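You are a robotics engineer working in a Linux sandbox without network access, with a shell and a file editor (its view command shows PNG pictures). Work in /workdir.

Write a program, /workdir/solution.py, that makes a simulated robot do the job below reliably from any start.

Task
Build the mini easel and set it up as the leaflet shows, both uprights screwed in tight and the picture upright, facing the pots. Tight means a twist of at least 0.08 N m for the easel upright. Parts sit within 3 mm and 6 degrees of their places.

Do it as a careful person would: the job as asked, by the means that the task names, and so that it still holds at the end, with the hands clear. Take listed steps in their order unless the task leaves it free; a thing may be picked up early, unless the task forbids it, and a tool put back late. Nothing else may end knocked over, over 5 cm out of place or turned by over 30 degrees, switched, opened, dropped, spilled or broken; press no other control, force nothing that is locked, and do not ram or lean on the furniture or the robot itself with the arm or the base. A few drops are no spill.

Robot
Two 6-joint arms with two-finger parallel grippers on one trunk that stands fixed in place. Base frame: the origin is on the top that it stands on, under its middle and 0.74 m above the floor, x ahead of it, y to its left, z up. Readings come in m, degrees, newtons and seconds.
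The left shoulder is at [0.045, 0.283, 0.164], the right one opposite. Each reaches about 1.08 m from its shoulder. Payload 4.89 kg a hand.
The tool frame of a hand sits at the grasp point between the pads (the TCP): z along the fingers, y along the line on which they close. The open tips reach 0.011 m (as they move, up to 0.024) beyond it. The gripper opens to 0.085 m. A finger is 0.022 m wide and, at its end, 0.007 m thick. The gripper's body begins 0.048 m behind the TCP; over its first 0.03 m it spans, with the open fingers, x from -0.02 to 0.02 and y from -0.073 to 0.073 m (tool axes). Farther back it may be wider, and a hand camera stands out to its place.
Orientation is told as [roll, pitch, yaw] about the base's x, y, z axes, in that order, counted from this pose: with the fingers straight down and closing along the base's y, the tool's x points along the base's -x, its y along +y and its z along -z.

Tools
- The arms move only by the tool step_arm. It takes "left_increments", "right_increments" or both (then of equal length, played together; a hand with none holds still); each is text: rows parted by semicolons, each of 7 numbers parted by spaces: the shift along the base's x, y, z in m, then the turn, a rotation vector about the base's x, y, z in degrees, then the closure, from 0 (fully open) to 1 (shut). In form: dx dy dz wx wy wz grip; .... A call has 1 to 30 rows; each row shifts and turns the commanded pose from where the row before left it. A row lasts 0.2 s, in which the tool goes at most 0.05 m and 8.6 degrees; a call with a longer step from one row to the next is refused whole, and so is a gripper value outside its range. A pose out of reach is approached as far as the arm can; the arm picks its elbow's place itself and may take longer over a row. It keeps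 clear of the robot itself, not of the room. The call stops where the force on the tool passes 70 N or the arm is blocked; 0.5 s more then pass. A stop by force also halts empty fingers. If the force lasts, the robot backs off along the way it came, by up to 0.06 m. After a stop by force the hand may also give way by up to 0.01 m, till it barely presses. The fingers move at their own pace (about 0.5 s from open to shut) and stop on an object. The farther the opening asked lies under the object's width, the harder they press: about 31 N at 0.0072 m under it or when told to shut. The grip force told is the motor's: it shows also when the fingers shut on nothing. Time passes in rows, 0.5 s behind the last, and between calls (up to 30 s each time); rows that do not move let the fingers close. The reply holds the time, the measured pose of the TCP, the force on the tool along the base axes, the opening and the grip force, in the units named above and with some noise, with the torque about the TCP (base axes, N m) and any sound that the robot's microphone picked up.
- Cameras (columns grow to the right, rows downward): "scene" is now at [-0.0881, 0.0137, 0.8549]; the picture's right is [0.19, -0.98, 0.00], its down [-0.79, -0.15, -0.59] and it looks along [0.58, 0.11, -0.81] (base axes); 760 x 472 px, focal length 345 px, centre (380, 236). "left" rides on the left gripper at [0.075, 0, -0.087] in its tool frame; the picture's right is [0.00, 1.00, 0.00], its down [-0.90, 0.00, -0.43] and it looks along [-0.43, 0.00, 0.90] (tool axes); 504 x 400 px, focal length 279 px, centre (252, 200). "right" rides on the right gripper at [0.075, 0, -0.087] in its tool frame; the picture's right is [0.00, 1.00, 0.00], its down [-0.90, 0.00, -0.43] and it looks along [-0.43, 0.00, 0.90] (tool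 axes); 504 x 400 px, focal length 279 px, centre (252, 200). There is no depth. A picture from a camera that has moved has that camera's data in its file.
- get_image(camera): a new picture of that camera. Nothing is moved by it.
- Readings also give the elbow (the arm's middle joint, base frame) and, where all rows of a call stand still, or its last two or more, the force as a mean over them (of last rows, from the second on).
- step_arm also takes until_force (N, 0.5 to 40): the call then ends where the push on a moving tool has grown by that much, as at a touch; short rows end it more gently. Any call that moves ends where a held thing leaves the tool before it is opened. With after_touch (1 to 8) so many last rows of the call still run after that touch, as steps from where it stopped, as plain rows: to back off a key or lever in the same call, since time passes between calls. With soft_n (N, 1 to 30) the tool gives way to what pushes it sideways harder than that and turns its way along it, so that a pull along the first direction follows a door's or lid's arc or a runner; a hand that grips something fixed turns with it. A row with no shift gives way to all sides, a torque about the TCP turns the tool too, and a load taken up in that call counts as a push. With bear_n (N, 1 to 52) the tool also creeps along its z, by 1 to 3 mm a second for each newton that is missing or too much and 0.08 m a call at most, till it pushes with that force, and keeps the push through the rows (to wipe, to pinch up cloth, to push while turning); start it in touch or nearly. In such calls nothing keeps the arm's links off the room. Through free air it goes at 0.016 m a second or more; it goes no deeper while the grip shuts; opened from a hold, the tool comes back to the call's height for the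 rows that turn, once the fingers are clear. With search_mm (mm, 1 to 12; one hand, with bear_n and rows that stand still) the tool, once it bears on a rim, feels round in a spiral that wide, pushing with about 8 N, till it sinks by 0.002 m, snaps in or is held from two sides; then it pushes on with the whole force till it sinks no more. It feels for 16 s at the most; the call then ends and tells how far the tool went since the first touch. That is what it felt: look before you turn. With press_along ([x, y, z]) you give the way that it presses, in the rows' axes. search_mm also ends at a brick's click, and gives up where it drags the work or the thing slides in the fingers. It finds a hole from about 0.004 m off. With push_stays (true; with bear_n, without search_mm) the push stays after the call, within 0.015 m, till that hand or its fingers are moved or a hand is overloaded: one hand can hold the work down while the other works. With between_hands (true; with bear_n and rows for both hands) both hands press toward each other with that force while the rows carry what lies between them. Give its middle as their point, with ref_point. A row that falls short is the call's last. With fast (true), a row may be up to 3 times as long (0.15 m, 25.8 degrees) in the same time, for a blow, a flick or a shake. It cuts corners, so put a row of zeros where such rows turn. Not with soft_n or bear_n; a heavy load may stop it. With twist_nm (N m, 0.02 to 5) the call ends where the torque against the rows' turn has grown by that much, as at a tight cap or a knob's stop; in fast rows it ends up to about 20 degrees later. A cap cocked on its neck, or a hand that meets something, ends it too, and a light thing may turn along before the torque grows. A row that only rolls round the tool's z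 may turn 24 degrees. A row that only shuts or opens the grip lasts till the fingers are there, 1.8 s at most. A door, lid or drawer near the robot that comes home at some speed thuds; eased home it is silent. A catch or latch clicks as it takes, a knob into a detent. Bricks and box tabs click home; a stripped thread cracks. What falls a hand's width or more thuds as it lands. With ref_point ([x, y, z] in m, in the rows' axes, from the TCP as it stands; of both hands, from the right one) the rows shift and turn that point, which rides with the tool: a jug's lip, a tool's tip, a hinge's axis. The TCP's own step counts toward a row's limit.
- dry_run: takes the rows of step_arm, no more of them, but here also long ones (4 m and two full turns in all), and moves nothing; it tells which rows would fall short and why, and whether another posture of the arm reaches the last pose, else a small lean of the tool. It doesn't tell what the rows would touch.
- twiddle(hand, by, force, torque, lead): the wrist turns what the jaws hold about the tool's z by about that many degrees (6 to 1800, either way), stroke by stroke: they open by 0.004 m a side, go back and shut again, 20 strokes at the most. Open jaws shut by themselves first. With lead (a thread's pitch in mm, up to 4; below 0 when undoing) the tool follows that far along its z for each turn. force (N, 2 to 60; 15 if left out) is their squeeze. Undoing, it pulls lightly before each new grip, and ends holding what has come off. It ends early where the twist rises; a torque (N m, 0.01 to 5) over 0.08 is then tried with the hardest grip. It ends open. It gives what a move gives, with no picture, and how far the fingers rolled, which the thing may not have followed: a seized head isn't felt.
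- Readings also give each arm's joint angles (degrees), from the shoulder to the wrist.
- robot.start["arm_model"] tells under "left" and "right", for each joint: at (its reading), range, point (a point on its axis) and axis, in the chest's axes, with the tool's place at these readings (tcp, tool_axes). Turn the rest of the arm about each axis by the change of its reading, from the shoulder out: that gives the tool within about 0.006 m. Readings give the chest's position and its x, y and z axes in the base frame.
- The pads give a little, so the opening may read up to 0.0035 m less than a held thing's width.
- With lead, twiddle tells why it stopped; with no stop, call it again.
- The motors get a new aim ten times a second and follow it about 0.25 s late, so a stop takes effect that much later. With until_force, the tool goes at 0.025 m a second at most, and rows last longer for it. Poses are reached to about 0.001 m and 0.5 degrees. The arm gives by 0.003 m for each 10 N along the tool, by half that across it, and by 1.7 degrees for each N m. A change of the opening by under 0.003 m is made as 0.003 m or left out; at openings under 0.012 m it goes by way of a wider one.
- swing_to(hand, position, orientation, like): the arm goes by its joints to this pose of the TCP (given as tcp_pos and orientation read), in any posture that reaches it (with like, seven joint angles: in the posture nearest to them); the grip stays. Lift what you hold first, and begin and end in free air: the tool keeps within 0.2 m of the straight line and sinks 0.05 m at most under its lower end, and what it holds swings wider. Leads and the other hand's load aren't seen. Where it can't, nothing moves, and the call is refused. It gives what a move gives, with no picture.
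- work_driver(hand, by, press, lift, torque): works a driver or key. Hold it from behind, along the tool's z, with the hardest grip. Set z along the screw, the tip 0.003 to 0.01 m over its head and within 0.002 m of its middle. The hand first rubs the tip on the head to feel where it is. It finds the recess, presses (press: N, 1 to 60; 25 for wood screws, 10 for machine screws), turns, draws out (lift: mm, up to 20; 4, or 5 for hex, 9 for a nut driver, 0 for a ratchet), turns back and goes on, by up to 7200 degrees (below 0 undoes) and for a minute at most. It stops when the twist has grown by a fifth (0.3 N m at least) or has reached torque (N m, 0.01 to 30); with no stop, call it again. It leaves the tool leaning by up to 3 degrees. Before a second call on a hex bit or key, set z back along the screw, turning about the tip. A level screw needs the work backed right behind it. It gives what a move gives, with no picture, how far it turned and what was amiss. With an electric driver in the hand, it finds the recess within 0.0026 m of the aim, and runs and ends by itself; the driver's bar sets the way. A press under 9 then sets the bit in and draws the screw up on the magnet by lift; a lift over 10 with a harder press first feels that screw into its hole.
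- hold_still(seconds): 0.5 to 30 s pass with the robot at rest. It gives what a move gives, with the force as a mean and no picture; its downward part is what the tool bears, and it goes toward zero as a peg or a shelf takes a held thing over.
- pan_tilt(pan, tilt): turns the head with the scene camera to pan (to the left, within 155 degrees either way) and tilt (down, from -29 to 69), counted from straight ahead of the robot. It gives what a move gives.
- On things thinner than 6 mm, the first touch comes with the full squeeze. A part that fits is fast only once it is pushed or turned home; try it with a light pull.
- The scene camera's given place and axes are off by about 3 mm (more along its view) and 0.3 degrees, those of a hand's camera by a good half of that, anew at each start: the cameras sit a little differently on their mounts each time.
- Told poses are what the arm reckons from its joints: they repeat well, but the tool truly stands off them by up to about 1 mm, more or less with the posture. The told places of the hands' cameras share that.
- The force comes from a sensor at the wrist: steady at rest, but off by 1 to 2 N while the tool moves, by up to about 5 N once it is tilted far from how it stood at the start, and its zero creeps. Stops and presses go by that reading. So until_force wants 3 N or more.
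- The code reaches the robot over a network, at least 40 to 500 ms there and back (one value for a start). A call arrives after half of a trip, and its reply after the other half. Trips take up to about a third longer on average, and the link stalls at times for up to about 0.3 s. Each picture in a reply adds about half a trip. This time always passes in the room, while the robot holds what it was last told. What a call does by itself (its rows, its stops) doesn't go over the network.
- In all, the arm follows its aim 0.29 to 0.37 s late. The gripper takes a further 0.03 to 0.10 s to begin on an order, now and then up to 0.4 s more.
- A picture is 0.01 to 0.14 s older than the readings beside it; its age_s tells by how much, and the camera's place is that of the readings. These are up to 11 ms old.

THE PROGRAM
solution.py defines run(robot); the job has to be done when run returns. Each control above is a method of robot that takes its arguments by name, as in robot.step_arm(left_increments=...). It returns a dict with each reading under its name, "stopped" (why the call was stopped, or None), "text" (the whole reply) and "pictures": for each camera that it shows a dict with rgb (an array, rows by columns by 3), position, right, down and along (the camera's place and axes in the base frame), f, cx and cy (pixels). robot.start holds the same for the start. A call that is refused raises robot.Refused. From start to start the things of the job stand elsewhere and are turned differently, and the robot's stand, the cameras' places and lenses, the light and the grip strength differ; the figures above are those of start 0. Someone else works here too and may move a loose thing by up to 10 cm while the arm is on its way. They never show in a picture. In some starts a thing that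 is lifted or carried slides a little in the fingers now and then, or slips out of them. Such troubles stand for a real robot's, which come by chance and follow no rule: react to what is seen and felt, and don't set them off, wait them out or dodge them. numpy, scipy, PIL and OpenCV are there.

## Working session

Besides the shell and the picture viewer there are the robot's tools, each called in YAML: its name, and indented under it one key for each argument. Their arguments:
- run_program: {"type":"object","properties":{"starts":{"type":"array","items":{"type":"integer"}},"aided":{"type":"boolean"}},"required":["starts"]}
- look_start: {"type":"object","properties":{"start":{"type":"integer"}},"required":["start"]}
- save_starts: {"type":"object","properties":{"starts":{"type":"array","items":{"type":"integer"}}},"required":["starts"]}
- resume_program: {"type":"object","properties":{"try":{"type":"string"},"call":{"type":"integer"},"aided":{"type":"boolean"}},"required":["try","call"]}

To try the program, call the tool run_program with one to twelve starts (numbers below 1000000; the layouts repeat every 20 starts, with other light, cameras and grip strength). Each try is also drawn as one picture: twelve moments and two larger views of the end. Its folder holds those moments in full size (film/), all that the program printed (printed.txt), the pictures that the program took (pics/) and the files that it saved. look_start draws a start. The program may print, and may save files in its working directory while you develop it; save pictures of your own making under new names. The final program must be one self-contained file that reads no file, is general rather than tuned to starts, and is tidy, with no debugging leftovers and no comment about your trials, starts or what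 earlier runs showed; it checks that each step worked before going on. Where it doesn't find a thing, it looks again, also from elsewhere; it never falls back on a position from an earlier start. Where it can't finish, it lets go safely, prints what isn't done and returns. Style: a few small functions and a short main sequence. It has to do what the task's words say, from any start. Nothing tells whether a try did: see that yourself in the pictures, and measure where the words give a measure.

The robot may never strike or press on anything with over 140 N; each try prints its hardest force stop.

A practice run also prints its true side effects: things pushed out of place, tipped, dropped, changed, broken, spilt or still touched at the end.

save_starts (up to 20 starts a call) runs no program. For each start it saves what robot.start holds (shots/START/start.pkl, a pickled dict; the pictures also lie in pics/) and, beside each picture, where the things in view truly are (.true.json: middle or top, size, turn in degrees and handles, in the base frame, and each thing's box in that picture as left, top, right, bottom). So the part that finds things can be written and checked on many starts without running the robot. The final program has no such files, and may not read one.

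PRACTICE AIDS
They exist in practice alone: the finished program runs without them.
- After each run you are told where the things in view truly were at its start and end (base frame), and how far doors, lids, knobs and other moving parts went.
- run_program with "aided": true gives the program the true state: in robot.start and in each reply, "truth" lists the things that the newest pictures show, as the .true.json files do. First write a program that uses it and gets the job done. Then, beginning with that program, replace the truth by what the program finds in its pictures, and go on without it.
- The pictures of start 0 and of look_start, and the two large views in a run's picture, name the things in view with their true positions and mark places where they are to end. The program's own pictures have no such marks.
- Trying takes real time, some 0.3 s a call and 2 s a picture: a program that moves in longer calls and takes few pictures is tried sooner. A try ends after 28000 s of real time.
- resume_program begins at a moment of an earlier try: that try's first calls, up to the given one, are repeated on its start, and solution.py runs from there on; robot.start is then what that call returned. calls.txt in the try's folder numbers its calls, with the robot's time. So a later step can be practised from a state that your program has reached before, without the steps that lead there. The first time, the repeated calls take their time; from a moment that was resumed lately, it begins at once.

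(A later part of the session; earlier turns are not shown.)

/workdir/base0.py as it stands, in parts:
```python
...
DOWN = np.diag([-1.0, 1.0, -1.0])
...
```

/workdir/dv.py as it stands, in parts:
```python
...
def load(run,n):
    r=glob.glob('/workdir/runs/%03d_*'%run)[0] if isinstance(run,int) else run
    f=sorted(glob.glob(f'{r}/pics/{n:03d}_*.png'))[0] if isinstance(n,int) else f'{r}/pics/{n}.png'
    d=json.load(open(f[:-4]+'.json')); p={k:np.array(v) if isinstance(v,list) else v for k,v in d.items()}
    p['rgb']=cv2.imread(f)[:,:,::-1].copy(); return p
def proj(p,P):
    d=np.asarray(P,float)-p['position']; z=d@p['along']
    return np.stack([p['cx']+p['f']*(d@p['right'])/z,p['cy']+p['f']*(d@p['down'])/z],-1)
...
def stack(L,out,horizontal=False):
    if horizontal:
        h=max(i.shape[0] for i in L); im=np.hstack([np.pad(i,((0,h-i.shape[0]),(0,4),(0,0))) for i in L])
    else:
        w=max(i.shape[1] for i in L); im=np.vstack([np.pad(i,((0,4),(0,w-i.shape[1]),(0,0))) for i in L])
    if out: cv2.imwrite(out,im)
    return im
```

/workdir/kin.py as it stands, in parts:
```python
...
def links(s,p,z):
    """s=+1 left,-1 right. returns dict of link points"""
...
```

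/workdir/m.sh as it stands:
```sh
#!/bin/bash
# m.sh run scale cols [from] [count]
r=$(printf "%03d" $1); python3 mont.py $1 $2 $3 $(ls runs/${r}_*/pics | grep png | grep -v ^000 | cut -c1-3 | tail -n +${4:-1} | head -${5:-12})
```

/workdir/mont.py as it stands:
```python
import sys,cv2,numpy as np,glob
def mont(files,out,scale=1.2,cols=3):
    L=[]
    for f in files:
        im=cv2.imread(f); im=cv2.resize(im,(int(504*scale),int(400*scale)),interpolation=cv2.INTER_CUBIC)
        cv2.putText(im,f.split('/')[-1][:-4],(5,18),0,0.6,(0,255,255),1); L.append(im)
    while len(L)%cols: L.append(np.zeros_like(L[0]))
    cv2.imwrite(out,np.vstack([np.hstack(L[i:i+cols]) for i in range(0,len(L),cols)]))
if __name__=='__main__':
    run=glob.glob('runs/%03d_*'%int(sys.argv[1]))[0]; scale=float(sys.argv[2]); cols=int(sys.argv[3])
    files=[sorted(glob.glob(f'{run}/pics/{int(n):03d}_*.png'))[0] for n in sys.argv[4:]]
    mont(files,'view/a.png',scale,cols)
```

resume_program:
  try: "runs/011_start4"
  call: 145
  aided: true

```text
start 4: the program ran to its end; ended at 552 s after 96 calls; force stops 0; side effects: none; picture: runs/012_start4/film.png
truly, at the start (base frame, m): easel base middle [0.444, 0.006, 0.013], turned 90.0 degrees; spacer collar middle [0.652, -0.008, 0.012], turned -45.0 degrees; spacer collar middle [0.621, -0.107, 0.012], turned 179.0 degrees; canvas ledge middle [0.515, -0.277, 0.035], turned -180.0 degrees; posy study canvas middle [0.444, 0.294, 0.074], turned 92.0 degrees; canvas clamp middle [0.695, 0.411, 0.011], turned 105.0 degrees; arched crest rail middle [0.587, 0.296, 0.037], turned -178.0 degrees; rinsing beaker middle [0.515, 0.368, 0.037], turned -117.0 degrees; paint tub middle [0.635, 0.128, 0.023], turned 67.0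 degrees; easel upright middle [0.516, -0.391, 0.025], turned 90.0 degrees; easel upright middle [0.516, -0.343, 0.025], turned 90.0 degrees; canvas rest board middle [0.552, 0.298, 0.013], turned 92.0 degrees; upright rest board middle [0.515, -0.29, 0.013], turned 90.0 degrees; mini easel leaflet middle [0.213, -0.017, 0.133], turned 96.0 degrees
truly, at the end (base frame, m): easel base middle [0.439, -0.073, 0.018], turned 81.0 degrees; spacer collar middle [0.403, -0.011, 0.04], turned -54.0 degrees; spacer collar middle [0.385, -0.119, 0.043], turned 170.0 degrees; canvas ledge middle [0.402, -0.065, 0.069], turned 81.0 degrees; posy study canvas middle [0.411, -0.055, 0.141], turned 81.0 degrees; canvas clamp middle [0.402, -0.062, 0.208], turned 81.0 degrees; arched crest rail middle [0.352, 0.015, 0.014], turned -99.0 degrees; rinsing beaker middle [0.475, -0.068, 0.059], turned 44.0 degrees; paint tub middle [0.483, 0.081, 0.023], turned -153.0 degrees; easel upright middle [0.401, -0.007, 0.136], turned -169.0 degrees; easel upright middle [0.384, -0.116, 0.139], turned 6.0 degrees; upright rest board middle [0.515, -0.29, 0.013], turned 90.0 degrees; canvas rest board middle [0.561, 0.302, 0.013], turned 91.0 degrees
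.9 -0.1] M [0.14, 0.03, 0.01] open 0.0651 0.0
closed left t 487.4 p [0.5156 0.3677 0.0617] cmd [0.515 0.368 0.062] o [0.2, -0.1, -10.0] F [ 0.2 -0.9  0.1] M [0.13, 0.02, 0.02] open 0.0416 22.2
   TRUTH [('rinsing beaker', [0.527, 0.366, 0.097], -118.0, 1)]
   TRUTH [('rinsing beaker', [0.474, -0.058, 0.059], 30.0, 1)]
STOPPED stopped in row 1 (left hand): the force on the tool changed by as much as was asked; the commanded pose now lies on the row's line, as far along as the tool got
seat left t 500.6 p [ 0.4829 -0.0663  0.0785] cmd [ 0.4829 -0.0663  0.0785] o [0.4, 0.1, 138.4] F [ 0.2 -1.   1.2] M [0.11, -0.01, 0.0] open 0.0416 21.4
      stopped in row 1 (left hand): the force on the tool changed by as much as was asked; the commanded pose now lies on the row's line, as far along as the tool got
   TRUTH [('easel base', [0.442, 0.006, 0.013], 90.0, 0), ('rinsing beaker', [0.474, -0.058, 0.054], 30.0, 1)]
   TRUTH [('easel base', [0.439, -0.073, 0.018], 81.0, 2), ('rinsing beaker', [0.475, -0.068, 0.059], 44.0, 2)]
at tub left t 514.8 p [0.6364 0.1285 0.0472] cmd [0.635 0.128 0.046] o [-0.3, -0.1, -0.1] F [ 0.  -0.4  0.4] M [0.05, -0.01, 0.03] open 0.0651 0.1
closed left t 516.8 p [0.6365 0.1286 0.0473] cmd [0.635 0.128 0.046] o [-0.3, -0.2, -0.1] F [ 0.1 -0.6 -0.1] M [0.09, 0.01, 0.01] open 0.0453 21.3
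   TRUTH [('paint tub', [0.635, 0.129, 0.083], 67.0, 0)]
   TRUTH [('paint tub', [0.483, 0.08, 0.054], -153.0, 0)]
seat left t 530.1 p [0.4824 0.0816 0.0484] cmd [0.482 0.081 0.047] o [-0.2, -0.2, 139.9] F [ 0.1 -0.9 -0.6] M [0.13, 0.02, 0.03] open 0.0453 22.0
   TRUTH [('easel base', [0.439, -0.073, 0.018], 81.0, 2), ('paint tub', [0.483, 0.081, 0.024], -153.0, 0)]
   TRUTH [('easel base', [0.439, -0.073, 0.018], 81.0, 2), ('paint tub', [0.483, 0.081, 0.023], -153.0, 0)]
   TRUTH [('easel base', [0.439, -0.073, 0.018], 81.0, 2), ('spacer collar', [0.403, -0.011, 0.04], -54.0, 2), ('spacer collar', [0.385, -0.119, 0.043], 170.0, 2), ('canvas ledge', [0.402, -0.065, 0.069], 81.0, 2), ('posy study canvas', [0.411, -0.055, 0.141], 81.0, 2), ('canvas clamp', [0.402, -0.062, 0.208], 81.0, 2), ('arched crest rail', [0.352, 0.015, 0.014], -99.0, 90), ('rinsing beaker', [0.475, -0.068, 0.059], 44.0, 2), ('paint tub', [0.483, 0.081, 0.023], -153.0, 0), ('easel upright', [0.401, -0.007, 0.136], -169.0, 2), ('easel upright', [0.384, -0.116, 0.139], 6.0, 2), ('upright rest board', [0.515, -0.29, 0.013], 90.0, 0), ('canvas rest board', [0.561, 0.302, 0.013], 91.0, 0)]
```

```bash
cd /workdir; tail -2 runs/012*/calls.txt; cut -c1-200 runs/012*/printed.txt | grep -v "stopped in" | head -24;  ./m.sh 12 0.6 6 2 28
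```

```text
240 551.7 s step_arm
241 551.9 s get_image
at posy left t 406.6 p [0.4452 0.2943 0.1369] cmd [0.444 0.294 0.136] o [-0.1, 0.0, 92.2] F [ 0.5 -0.4  0.7] M [0.05, 0.05, 0.03] open 0.0396 0.1
closed left t 408.0 p [0.4451 0.2943 0.1369] cmd [0.444 0.294 0.136] o [-0.1, 0.0, 92.2] F [ 0.1 -0.5  0.9] M [0.08, 0.05, 0.01] open 0.0173 21.7
   TRUTH [('posy study canvas', [0.444, 0.294, 0.134], 92.0, 0)]
   TRUTH [('posy study canvas', [0.417, 0.007, 0.152], 90.0, 0)]
seat left t 417.5 p [0.4169 0.0066 0.1997] cmd [0.4169 0.0066 0.1997] o [-0.2, 0.2, 89.9] F [ 0.5 -0.4  1.1] M [0.06, 0.05, 0.01] open 0.0168 22.2
   TRUTH [('easel base', [0.442, 0.006, 0.013], 90.0, 0), ('posy study canvas', [0.417, 0.007, 0.137], 90.0, 0)]
   TRUTH [('easel base', [0.442, 0.006, 0.013], 90.0, 0), ('posy study canvas', [0.416, 0.007, 0.137], 90.0, 0)]
at clamp left t 432.2 p [0.6956 0.4121 0.0243] cmd [0.695 0.411 0.024] o [0.1, -0.3, 105.0] F [ 0.  -0.2 -0.1] M [0.03, 0.02, 0.02] open 0.0757 0.0
closed left t 434.4 p [0.6959 0.4121 0.0294] cmd [0.695 0.411 0.024] o [0.5, 0.0, 104.9] F [-1.9 -0.9 10.8] M [0.0, 0.38, 0.01] open 0.0513 22.1
   TRUTH [('canvas clamp', [0.696, 0.409, 0.065], 105.0, 1)]
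   TRUTH [('canvas clamp', [0.409, 0.003, 0.256], 90.0, 2)]
seat left t 445.1 p [0.4098 0.0069 0.266 ] cmd [0.4098 0.0069 0.266 ] o [0.3, 0.0, 90.1] F [ 0.2 -0.7 -0.5] M [0.11, 0.03, 0.01] open 0.0513 21.7
   TRUTH [('easel base', [0.442, 0.006, 0.013], 90.0, 0), ('canvas clamp', [0.41, 0.004, 0.248], 90.0, 2)]
   TRUTH [('easel base', [0.442, 0.006, 0.013], 90.0, 0), ('canvas clamp', [0.408, 0.007, 0.236], 90.0, 13)]
at crest left t 457.1 p [0.5863 0.2953 0.0475] cmd [0.587 0.296 0.048] o [0.0, 0.0, 2.0] F [ 0.2 -0.6  0.4] M [0.08, 0.03, 0.03] open 0.0504 0.1
closed left t 458.6 p [0.5863 0.2948 0.0476] cmd [0.587 0.296 0.048] o [0.1, -0.1, 2.0] F [ 0.1 -1.   0.4] M [0.09, 0.0, 0.01] open 0.0281 21.9
   TRUTH [('arched crest rail', [0.599, 0.296, 0.097], -178.0, 0)]
   TRUTH [('arched crest rail', [0.396, 0.018, 0.27], -90.0, 0)]
seat left t 469.3 p [0.3961 0.0052 0.2748] cmd [0.3961 0.0052 0.2748] o [-0.2, -0.1, 89.9] F [ 0.4 -0.3  1.2] M [0.03, 0.09, 0.02] open 0.0281 21.8
   TRUTH [('easel base', [0.442, 0.006, 0.013], 90.0, 0), ('arched crest rail', [0.396, 0.018, 0.264], -90.0, 0)]
push left t 471.0 p [0.3962 0.0052 0.2746] cmd [0.3962 0.0052 0.2746] o [-0.2, -0.1, 89.9] F [ 0.2 -0.3  0.5] M [0.03, 0.06, 0.02] open 0.0281 21.8
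   TRUTH [('arched crest rail', [0.396, 0.018, 0.264], -90.0, 0)]
push left t 472.3 p [0.3965 0.0049 0.2727] cmd [0.3962 0.0052 0.2646] o [-0.4, 0.0, 90.0] F [-1.5 -1.1 17. ] M [0.19, 0.06, 0.06] open 0.0281 21.7
   TRUTH [('arched crest rail', [0.396, 0.018, 0.264], -90.0, 0)]
```

View /workdir/view/a.png

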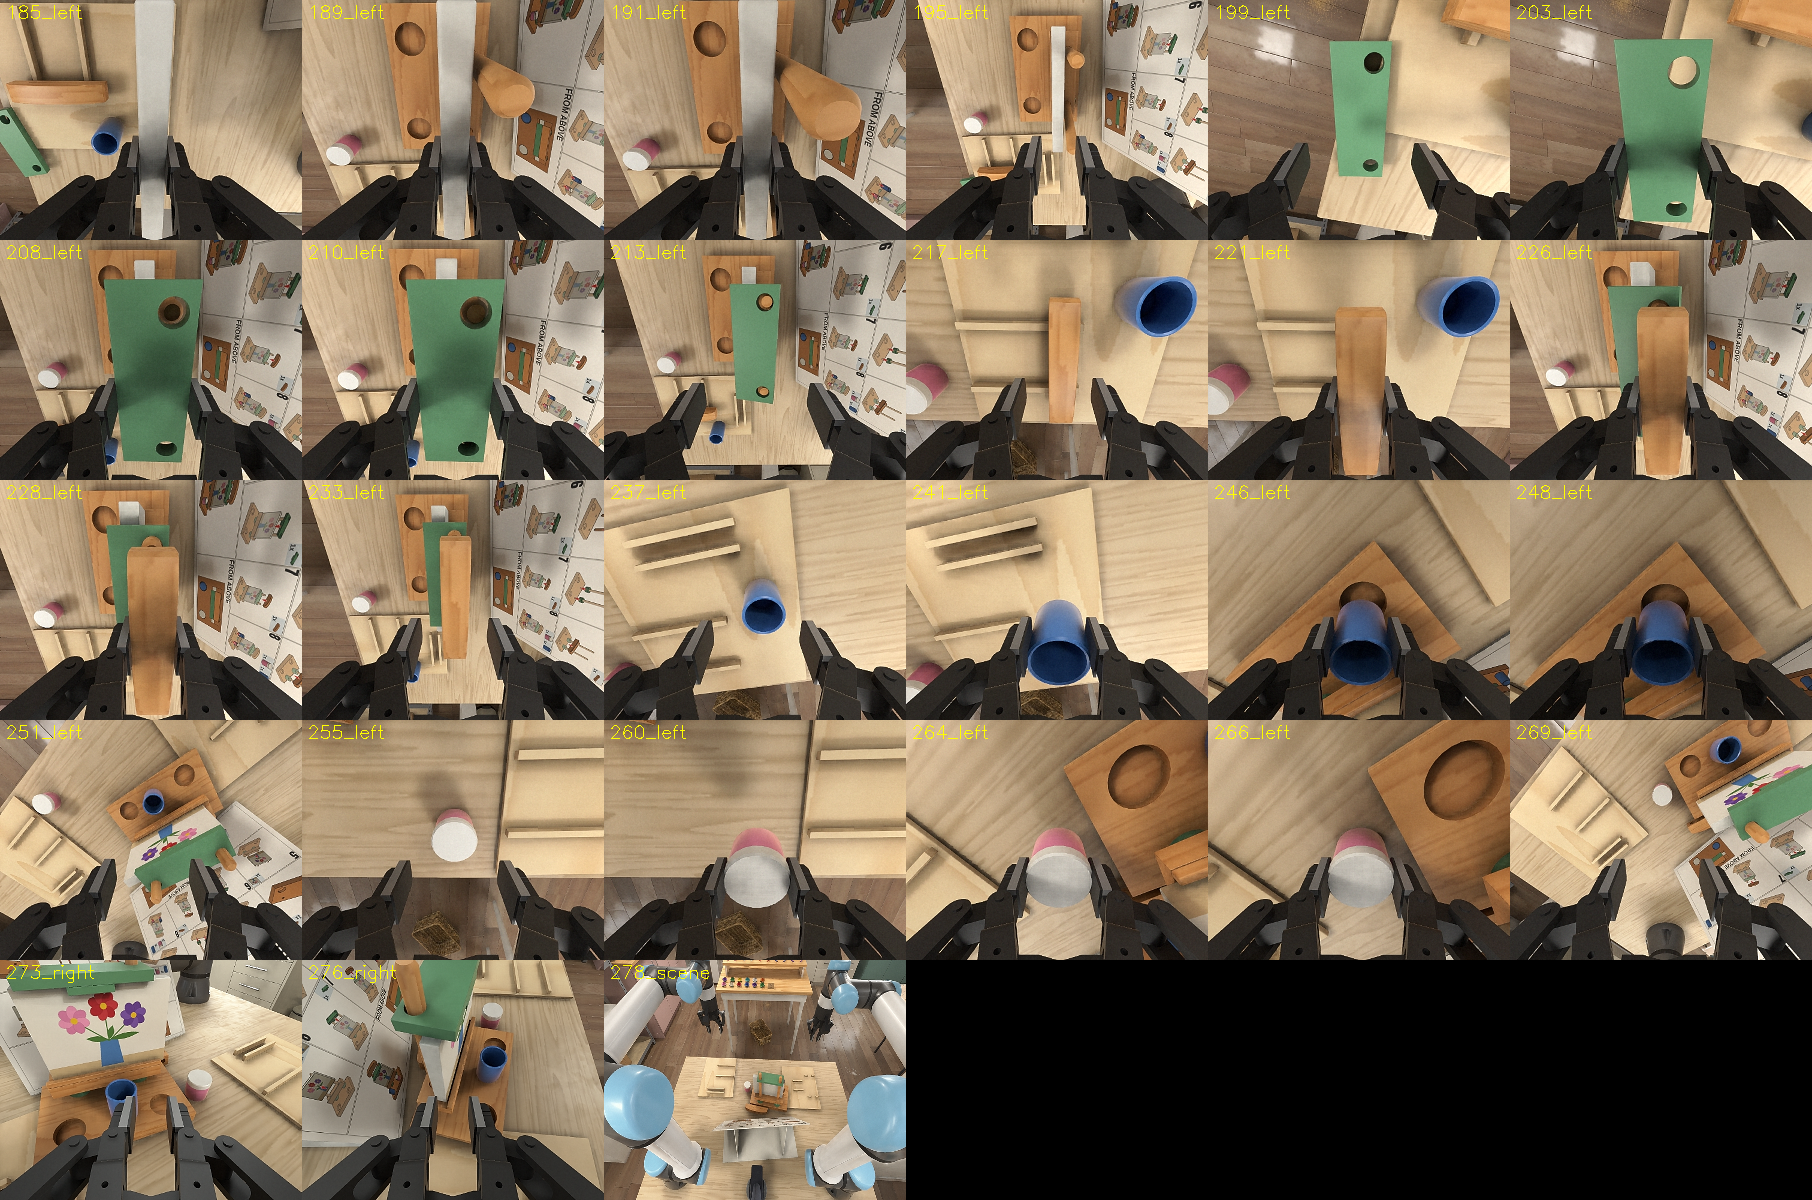

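```bash
cd /workdir
python3 -c "
from dv import *
from base0 import rot
import pickle
np.set_printoptions(precision=2,suppress=True,linewidth=200)
for s in range(20):
    p=load(f'shots/{s}','000_scene'); T=json.load(open(f'shots/{s}/pics/000_scene.true.json'))['things']
    im=p['rgb'].astype(float)+4
    def col(P,r=1):
        u,v=proj(p,P).astype(int); c=np.median(im[v-r:v+r+1,u-r:u+r+1].reshape(-1,3),0); return np.array([np.log(c[0]/c[1]),np.log(c[2]/c[1]),np.log(c[1])])
    g=np.array([col([x,y,0]) for x in np.linspace(0.32,0.68,12) for y in np.linspace(-0.5,0.5,30)]); t=np.median(g,0)
    def th(n): return [a for a in T if n in a['name']][0]
    b=np.array(th('easel base')['centre'])+[0,0,0.013]; cl=np.array(th('clamp')['centre'])+[0,0,0.01]; cv=np.array(th('posy')['centre'])+[-0.008,0,0.02]
    bd=np.array(th('upright rest')['centre'])+[-0.1,0.05,0]
    print(s,'table',t,'base',col(b,4)-t,'clamp',col(cl)-t,'canvas',col(cv,3)-t,'board',col(bd,3)-t,'tub',col(np.array(th('tub')['centre'])+[-0.02,0,-0.008],0)-t)
"
python3 - <<'EOF'
import sys; sys.path.insert(0,'/workdir')
from dv import *
from kin import links
import pickle
from base0 import Rot,DOWN
out=[]
for s in (0,15):
    p=load(f'/workdir/shots/{s}','000_scene'); st=pickle.load(open(f'/workdir/shots/{s}/start.pkl','rb'))
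    im=p['rgb'][:,:,::-1].copy(); im=cv2.resize(im,None,fx=1.2,fy=1.2)
    for side,sg in (('left',1),('right',-1)):
        L=links(sg,np.array(st[side+'_tcp_pos']),np.array([0,0,-1.]))
        B=np.array([0.06,sg*0.42,0.164]); n=L['n']; el=L['el']-0.007*n
        caps=[(B+0.138*n,B+0.138*n+0.22*(el-B),0.058),(B+0.138*n+0.3*(el-B),B+0.138*n+0.8*(el-B),0.044),(B,B+0.15*n,0.06),(L['el'],L['w1'],0.04),(L['w1'],L['w2'],0.04),(L['w2']-0.02*L['a'],L['w3'],0.04),(L['w3']+[0,0,0.015],L['w3']-[0,0,0.12],0.04)]
        for a,b,r in caps:
            for t in np.linspace(0,1,5):
                P=a+(b-a)*t; c=proj(p,P)*1.2; d=P-p['position']; z=d@p['along']
                ph=np.linspace(0,2*np.pi,40); e1=np.cross(d,[0,0,1]); e1/=np.linalg.norm(e1); e2=np.cross(d,e1); e2/=np.linalg.norm(e2)
                q=proj(p,P+r*(np.cos(ph)[:,None]*e1+np.sin(ph)[:,None]*e2))*1.2
                cv2.polylines(im,[q.astype(np.int32)],True,(0,0,255),1)
    out.append(im)
stack(out,'/workdir/view/a.png',True)
EOF
```

```text
0 table [ 0.16 -0.23  4.81] base [ 0.15 -0.14 -0.01] clamp [-0.39  0.02  0.08] canvas [-0.1   0.15  0.2 ] board [ 0.02 -0.05 -0.04] tub [ 0.44  0.35 -0.44]
1 table [ 0.2  -0.24  4.74] base [ 0.17 -0.16 -0.08] clamp [-0.47 -0.04 -0.1 ] canvas [-0.1   0.15  0.35] board [ 0.01 -0.04  0.08] tub [ 0.3   0.24 -0.29]
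2 table [ 0.16 -0.23  5.03] base [ 0.18 -0.18 -0.18] clamp [-0.41  0.01  0.  ] canvas [-0.1   0.14  0.32] board [ 0.01 -0.03  0.15] tub [ 0.36  0.3  -0.14]
3 table [ 0.16 -0.32  4.92] base [ 0.18 -0.2  -0.05] clamp [-0.46 -0.04 -0.1 ] canvas [-0.12  0.21  0.28] board [ 0.03 -0.05 -0.04] tub [ 0.4   0.39 -0.47]
4 table [ 0.16 -0.26  5.11] base [ 0.17 -0.18 -0.06] clamp [-0.35  0.04  0.15] canvas [-0.1   0.16  0.23] board [ 0.02 -0.03  0.02] tub [ 0.49  0.35 -0.86]
5 table [ 0.16 -0.2   4.94] base [ 0.19 -0.23 -0.05] clamp [-0.4   0.01 -0.14] canvas [-0.09  0.15  0.03] board [ 0.02 -0.07  0.02] tub [ 0.38  0.39 -0.32]
6 table [ 0.14 -0.24  4.85] base [ 0.17 -0.2   0.01] clamp [-0.42 -0.02 -0.07] canvas [-0.11  0.16  0.23] board [ 0.01 -0.04  0.12] tub [ 0.16  0.2  -0.3 ]
7 table [ 0.17 -0.29  4.8 ] base [ 0.18 -0.17 -0.08] clamp [-0.51 -0.07  0.04] canvas [-0.11  0.16  0.32] board [ 0.02 -0.06  0.07] tub [ 0.45  0.36 -0.66]
8 table [ 0.19 -0.24  4.86] base [ 0.19 -0.22  0.  ] clamp [-0.41 -0.   -0.01] canvas [-0.1   0.14  0.16] board [ 0.02 -0.04 -0.05] tub [ 0.38  0.37 -0.36]
9 table [ 0.2  -0.29  4.8 ] base [ 0.19 -0.19 -0.06] clamp [-0.45 -0.01 -0.04] canvas [-0.13  0.17  0.32] board [ 0.01 -0.03  0.  ] tub [ 0.45  0.33 -0.9 ]
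10 table [ 0.19 -0.25  4.91] base [ 0.18 -0.17 -0.08] clamp [-0.45 -0.02  0.08] canvas [-0.1   0.16  0.21] board [ 0.01 -0.04  0.04] tub [ 0.22  0.19 -0.28]
11 table [ 0.1  -0.18  4.86] base [ 0.19 -0.18 -0.1 ] clamp [-0.43  0.   -0.14] canvas [-0.12  0.15  0.12] board [ 0.04 -0.03 -0.09] tub [ 0.41  0.4  -0.47]
12 table [ 0.18 -0.3   5.01] base [ 0.18 -0.21 -0.06] clamp [-0.39  0.02 -0.03] canvas [-0.1   0.16  0.23] board [ 0.01 -0.04  0.04] tub [ 0.44  0.38 -0.48]
13 table [ 0.14 -0.22  5.18] base [ 0.16 -0.16 -0.08] clamp [-0.46 -0.05  0.04] canvas [-0.11  0.15  0.27] board [ 0.03 -0.06 -0.03] tub [ 0.45  0.34 -0.8 ]
14 table [ 0.18 -0.26  4.93] base [ 0.18 -0.21 -0.01] clamp [-0.48 -0.05 -0.08] canvas [-0.08  0.13  0.32] board [-0.   -0.04  0.09] tub [ 0.32  0.23 -0.43]
15 table [ 0.19 -0.29  4.86] base [ 0.17 -0.14 -0.07] clamp [-0.39  0.02  0.07] canvas [-0.11  0.15  0.19] board [ 0.01 -0.04 -0.11] tub [ 0.4   0.37 -0.39]
16 table [ 0.13 -0.2   4.78] base [ 0.18 -0.17 -0.11] clamp [-0.45 -0.02 -0.09] canvas [-0.11  0.21  0.3 ] board [ 0.01 -0.05  0.02] tub [ 0.38  0.47 -0.21]
17 table [ 0.13 -0.27  5.06] base [ 0.18 -0.15 -0.12] clamp [-0.44 -0.08 -0.14] canvas [-0.09  0.15  0.22] board [ 0.01 -0.04  0.  ] tub [ 0.39  0.4  -0.27]
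18 table [ 0.19 -0.28  4.95] base [ 0.17 -0.22  0.01] clamp [-0.46 -0.05 -0.1 ] canvas [-0.11  0.16  0.11] board [ 0.   -0.04  0.03] tub [ 0.36  0.36 -0.35]
19 table [ 0.13 -0.23  4.72] base [ 0.18 -0.15 -0.08] clamp [-0.43  0.01  0.06] canvas [-0.1   0.17  0.29] board [ 0.02 -0.04 -0.04] tub [ 0.49  0.35 -0.87]
```

View /workdir/view/a.png

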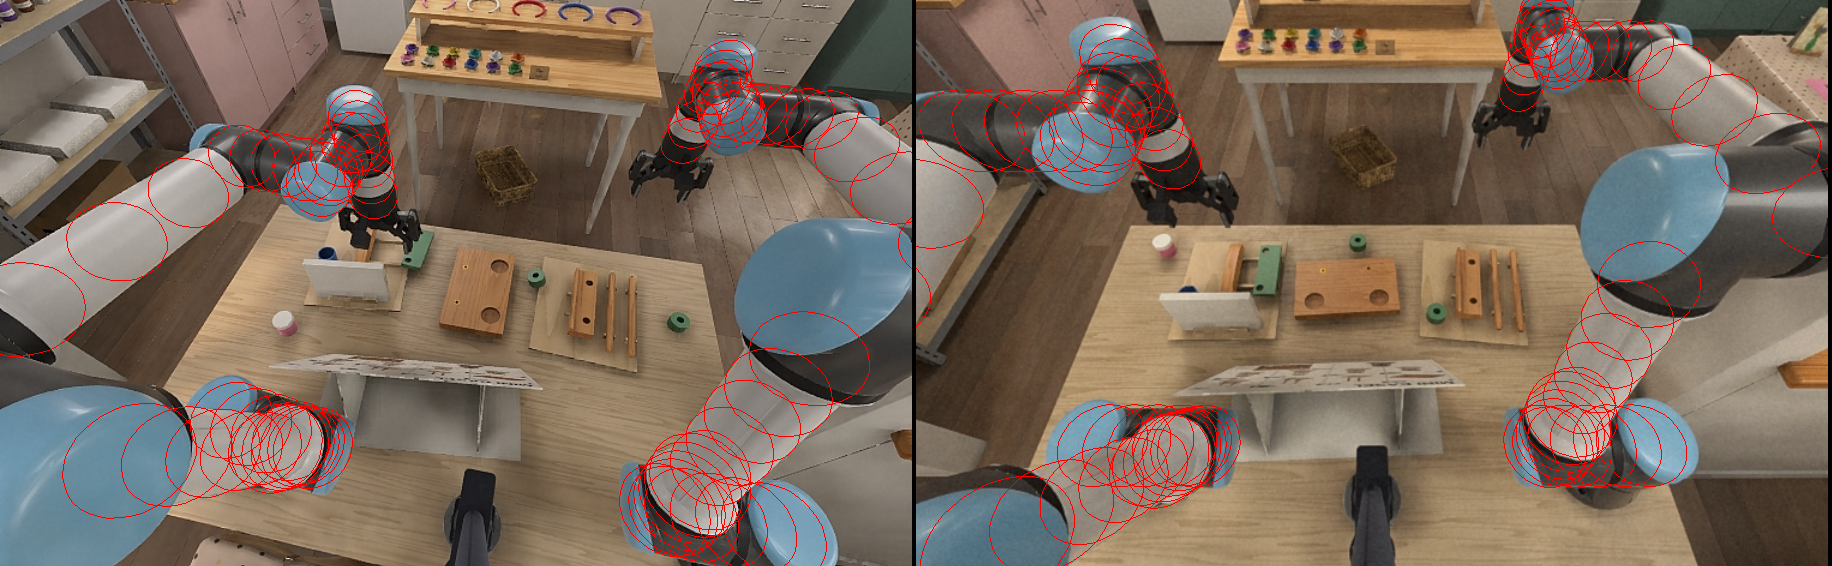

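```bash
cd /workdir; ls; cat base1.py; cat kin.py; cat dv.py; cat m.sh
```

```text
all_truth.txt
base0.py
base1.py
dv.py
kin.py
m.sh
mont.py
pics
runs
shots
solution.py
start0
view
import numpy as np, cv2, json, pickle
from scipy.spatial.transform import Rotation as Rot
np.set_printoptions(precision=4,suppress=True)
X,Y,Z=np.eye(3)
DOWN = np.diag([-1.0, 1.0, -1.0])
def unit(v): return np.asarray(v,float)/np.linalg.norm(v)
def rot(a, deg): return Rot.from_rotvec(unit(a)*np.radians(deg)).as_matrix()
def axes(z,x): z=unit(z); x=unit(x-np.dot(x,z)*z); return np.column_stack([x,np.cross(z,x),z])
def wrist_axis(s,p,z):
    d=(p-0.242*z)[:2]-[0.06,s*0.42]
    az=np.arctan2(d[1],d[0])+s*np.arcsin(0.134/np.hypot(*d))
    n=-s*np.cross(Z,[np.cos(az),np.sin(az),0]); return unit(s*np.cross(n,z))
def spin(s,p,R):
    a=wrist_axis(s,p,R[:,2]); return np.degrees(np.arctan2(np.cross(-a,R[:,0])@R[:,2],-a@R[:,0]))
class Arm:
    def __init__(s, robot, side):
        s.r, s.side = robot, side; s.s=1 if side=='left' else -1
        s.take(robot.start); s.sync(); s.grip=0.0 if robot.start[side+'_gripper_force']<5 else 1.0
        if s.grip==0: s.grip=float(np.clip(1-s.open/0.085,0,1))
    def take(s, rep):
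        s.rep = rep
        s.mp = np.array(rep[s.side+'_tcp_pos'])
        s.mR = Rot.from_euler('xyz', rep[s.side+'_orientation'], degrees=True).as_matrix() @ DOWN
        s.f = np.array(rep[s.side+'_wrist_force']); s.open = rep[s.side+'_opening']
        return rep
    def sync(s): s.p,s.R=s.mp.copy(),s.mR.copy()
    def rows(s, rows, **kw):
        txt = '; '.join(' '.join('%.6f' % v for v in r) for r in rows)
        rep=s.take(s.r.step_arm(**{s.side+'_increments': txt}, **kw))
        for r in rows: s.p=s.p+r[:3]; s.R=Rot.from_rotvec(r[3:6],degrees=True).as_matrix()@s.R
        if rep['stopped'] or 'bear_n' in kw or 'soft_n' in kw: s.sync()
        return rep
    def go(s, p=None, R=None, step=0.04, dstep=7.5, **kw):
        p = s.p if p is None else np.array(p, float); R = s.R if R is None else R
        q0,q1=spin(s.s,s.p,s.R),spin(s.s,p,R); z0,z1=s.R[:,2],R[:,2]
        n=1
        while True:
            P=[];
            for t in np.linspace(0,1,n+1):
                pp=s.p+(p-s.p)*t; z=unit(z0+(z1-z0)*t)
                P.append((pp,axes(z,rot(z,q0+(q1-q0)*t)@-wrist_axis(s.s,pp,z))))
            rows=[list(b[0]-a[0])+list(Rot.from_matrix(b[1]@a[1].T).as_rotvec(degrees=True))+[s.grip] for a,b in zip(P,P[1:])]
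            k=max(max(np.linalg.norm(r[:3])/step,np.linalg.norm(r[3:6])/dstep) for r in rows)
            if k<=1: break
            n=int(np.ceil(n*k))
        for i in range(0,n,30):
            rep = s.rows(rows[i:i+30], **kw)
            if rep['stopped']: print('STOPPED', rep['stopped']); break
        return rep
    def width(s, w):
        s.grip = float(np.clip(1-w/0.085,0,1))
        return s.rows([[0,0,0,0,0,0,s.grip]])
    def still(s,n=3,**kw): return s.rows([[0,0,0,0,0,0,s.grip]]*n,**kw)
    def show(s,tag=''):
        r=s.rep; print(tag,s.side,'t',r['time'],'p',s.mp,'cmd',s.p,'o',r[s.side+'_orientation'],'F',s.f,'M',r[s.side+'_moment'],'open',s.open,r[s.side+'_gripper_force'])
        extra=[l for l in r['text'].split('\n') if not l.startswith(('time','left_','right_','chest','head pan','left joints','right joints'))]
        if extra: print('     ',' | '.join(extra))
    def pic(s): return s.r.get_image(camera=s.side)
def things(rep,name): return [t for t in rep['truth'] if name in t['name']]
def settle(A,p,R,n=2):
    for i in range(n):
        e=np.array(p)-A.mp; w=Rot.from_matrix(R@A.mR.T).as_rotvec(degrees=True)
        A.rows([list(e)+list(w)+[A.grip],[0]*6+[A.grip]]); print('   settle',e*1000,w,'->',(np.array(p)-A.mp)*1000,Rot.from_matrix(R@A.mR.T).as_rotvec(degrees=True))
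def tilted(az,th):
    return rot(Z,az-180)@rot(Y,th)@DOWN
def tr(rep,*names): print('   TRUTH',[(t['name'],t['centre'],t['yaw'],t['tilt']) for t in rep['truth'] if any(n in t['name'] for n in names)])
import numpy as np
X,Y,Z=np.eye(3)
def unit(v): return np.asarray(v,float)/np.linalg.norm(v)
def links(s,p,z):
    """s=+1 left,-1 right. returns dict of link points"""
    B=np.array([0.06,s*0.42,0.164]); w3=p-0.242*z
    d=(w3-B)[:2]; r=np.hypot(*d)
    az=np.arctan2(d[1],d[0])+s*np.arcsin(0.134/r)
    e=np.array([np.cos(az),np.sin(az),0]); n=-s*np.cross(Z,e)
    a=unit(s*np.cross(n,z))
    w2=w3-0.1*a; w1=w2-0.127*n
    u,h=(w1-B)@e,(w1-B)[2]; D=np.hypot(u,h)
    lift=np.arctan2(u,h)-np.arccos((0.425**2+D*D-0.392**2)/(2*0.425*D))
    el=B+0.425*(np.sin(lift)*e+np.cos(lift)*Z)+0.007*n
    elbow=np.pi-np.arccos((0.425**2+0.392**2-D*D)/(2*0.425*0.392))
    return dict(pan=-s*np.degrees(az),lift=np.degrees(lift),elbow=np.degrees(elbow),w2ang=np.degrees(np.arccos(z@n)),el=el,w1=w1,w2=w2,w3=w3,a=a,n=n,e=e)
if __name__=='__main__':
    from base0 import *
    np.set_printoptions(precision=4,suppress=True)
    for s,p,o,q in [(-1,[0.5491,-0.1424,0.3005],[-0.5,60.4,0],[11.5,45.2,0.0,38.5,23.8,80.4,5.7]),(-1,[0.6002,-0.1498,0.53],[0.7,88.7,-89.3],[-11.3,17.1,0.0,63.3,-2.7,11.4,6.7]),(1,[0.5999,0.0999,0.2999],[0,-0.2,0.3],[18.4,16.6,0.0,77.7,94.5,90.1,18.6]),(1,[0.5599,0.0998,0.0806],[0,-30,90],[29.8,31.7,0.0,90.4,106.5,115.7,123.2])]:
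        R=Rot.from_euler('xyz',o,degrees=True).as_matrix()@DOWN
        L=links(s,np.array(p),R[:,2]); a=L['a']
        q7=np.degrees(np.arctan2(np.cross(-a,R[:,0])@R[:,2],-a@R[:,0]))
        print(q,'\n  ',[round(float(L[k]),1) for k in ('pan','lift','elbow','w2ang')],q7,L['el'],a)
import json,cv2,numpy as np,glob
def load(run,n):
    r=glob.glob('/workdir/runs/%03d_*'%run)[0] if isinstance(run,int) else run
    f=sorted(glob.glob(f'{r}/pics/{n:03d}_*.png'))[0] if isinstance(n,int) else f'{r}/pics/{n}.png'
    d=json.load(open(f[:-4]+'.json')); p={k:np.array(v) if isinstance(v,list) else v for k,v in d.items()}
    p['rgb']=cv2.imread(f)[:,:,::-1].copy(); return p
def proj(p,P):
    d=np.asarray(P,float)-p['position']; z=d@p['along']
    return np.stack([p['cx']+p['f']*(d@p['right'])/z,p['cy']+p['f']*(d@p['down'])/z],-1)
def back(p,uv,z):
    d=p['along']+(uv[0]-p['cx'])/p['f']*p['right']+(uv[1]-p['cy'])/p['f']*p['down']
    return p['position']+d*(z-p['position'][2])/d[2]
def rect(p,O,U,V,ur,vr,res=0.00025,grid=0.01):
    us=np.arange(ur[0],ur[1],res); vs=np.arange(vr[0],vr[1],res)
    P=np.array(O)+us[None,:,None]*np.array(U)+vs[:,None,None]*np.array(V)
    uv=proj(p,P).astype(np.float32)-0.5
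    im=cv2.remap(p['rgb'][:,:,::-1].copy(),uv[...,0],uv[...,1],cv2.INTER_CUBIC)
    if grid:
        ov=im.copy()
        for u in np.arange(np.ceil(ur[0]/grid)*grid,ur[1],grid):
            x=int(round((u-ur[0])/res)); cv2.line(ov,(x,0),(x,len(vs)),(255,255,0),1); cv2.putText(im,'%d'%round(u*1000),(x+1,10),0,0.33,(0,255,255),1)
        for v in np.arange(np.ceil(vr[0]/grid)*grid,vr[1],grid):
            y=int(round((v-vr[0])/res)); cv2.line(ov,(0,y),(len(us),y),(255,255,0),1); cv2.putText(im,'%d'%round(v*1000),(1,y-1),0,0.33,(0,255,255),1)
        im=cv2.addWeighted(im,0.75,ov,0.25,0)
    return im
def stack(L,out,horizontal=False):
    if horizontal:
        h=max(i.shape[0] for i in L); im=np.hstack([np.pad(i,((0,h-i.shape[0]),(0,4),(0,0))) for i in L])
    else:
        w=max(i.shape[1] for i in L); im=np.vstack([np.pad(i,((0,4),(0,w-i.shape[1]),(0,0))) for i in L])
    if out: cv2.imwrite(out,im)
    return im
#!/bin/bash
# m.sh run scale cols [from] [count]
r=$(printf "%03d" $1); python3 mont.py $1 $2 $3 $(ls runs/${r}_*/pics | grep png | grep -v ^000 | cut -c1-3 | tail -n +${4:-1} | head -${5:-12})
```

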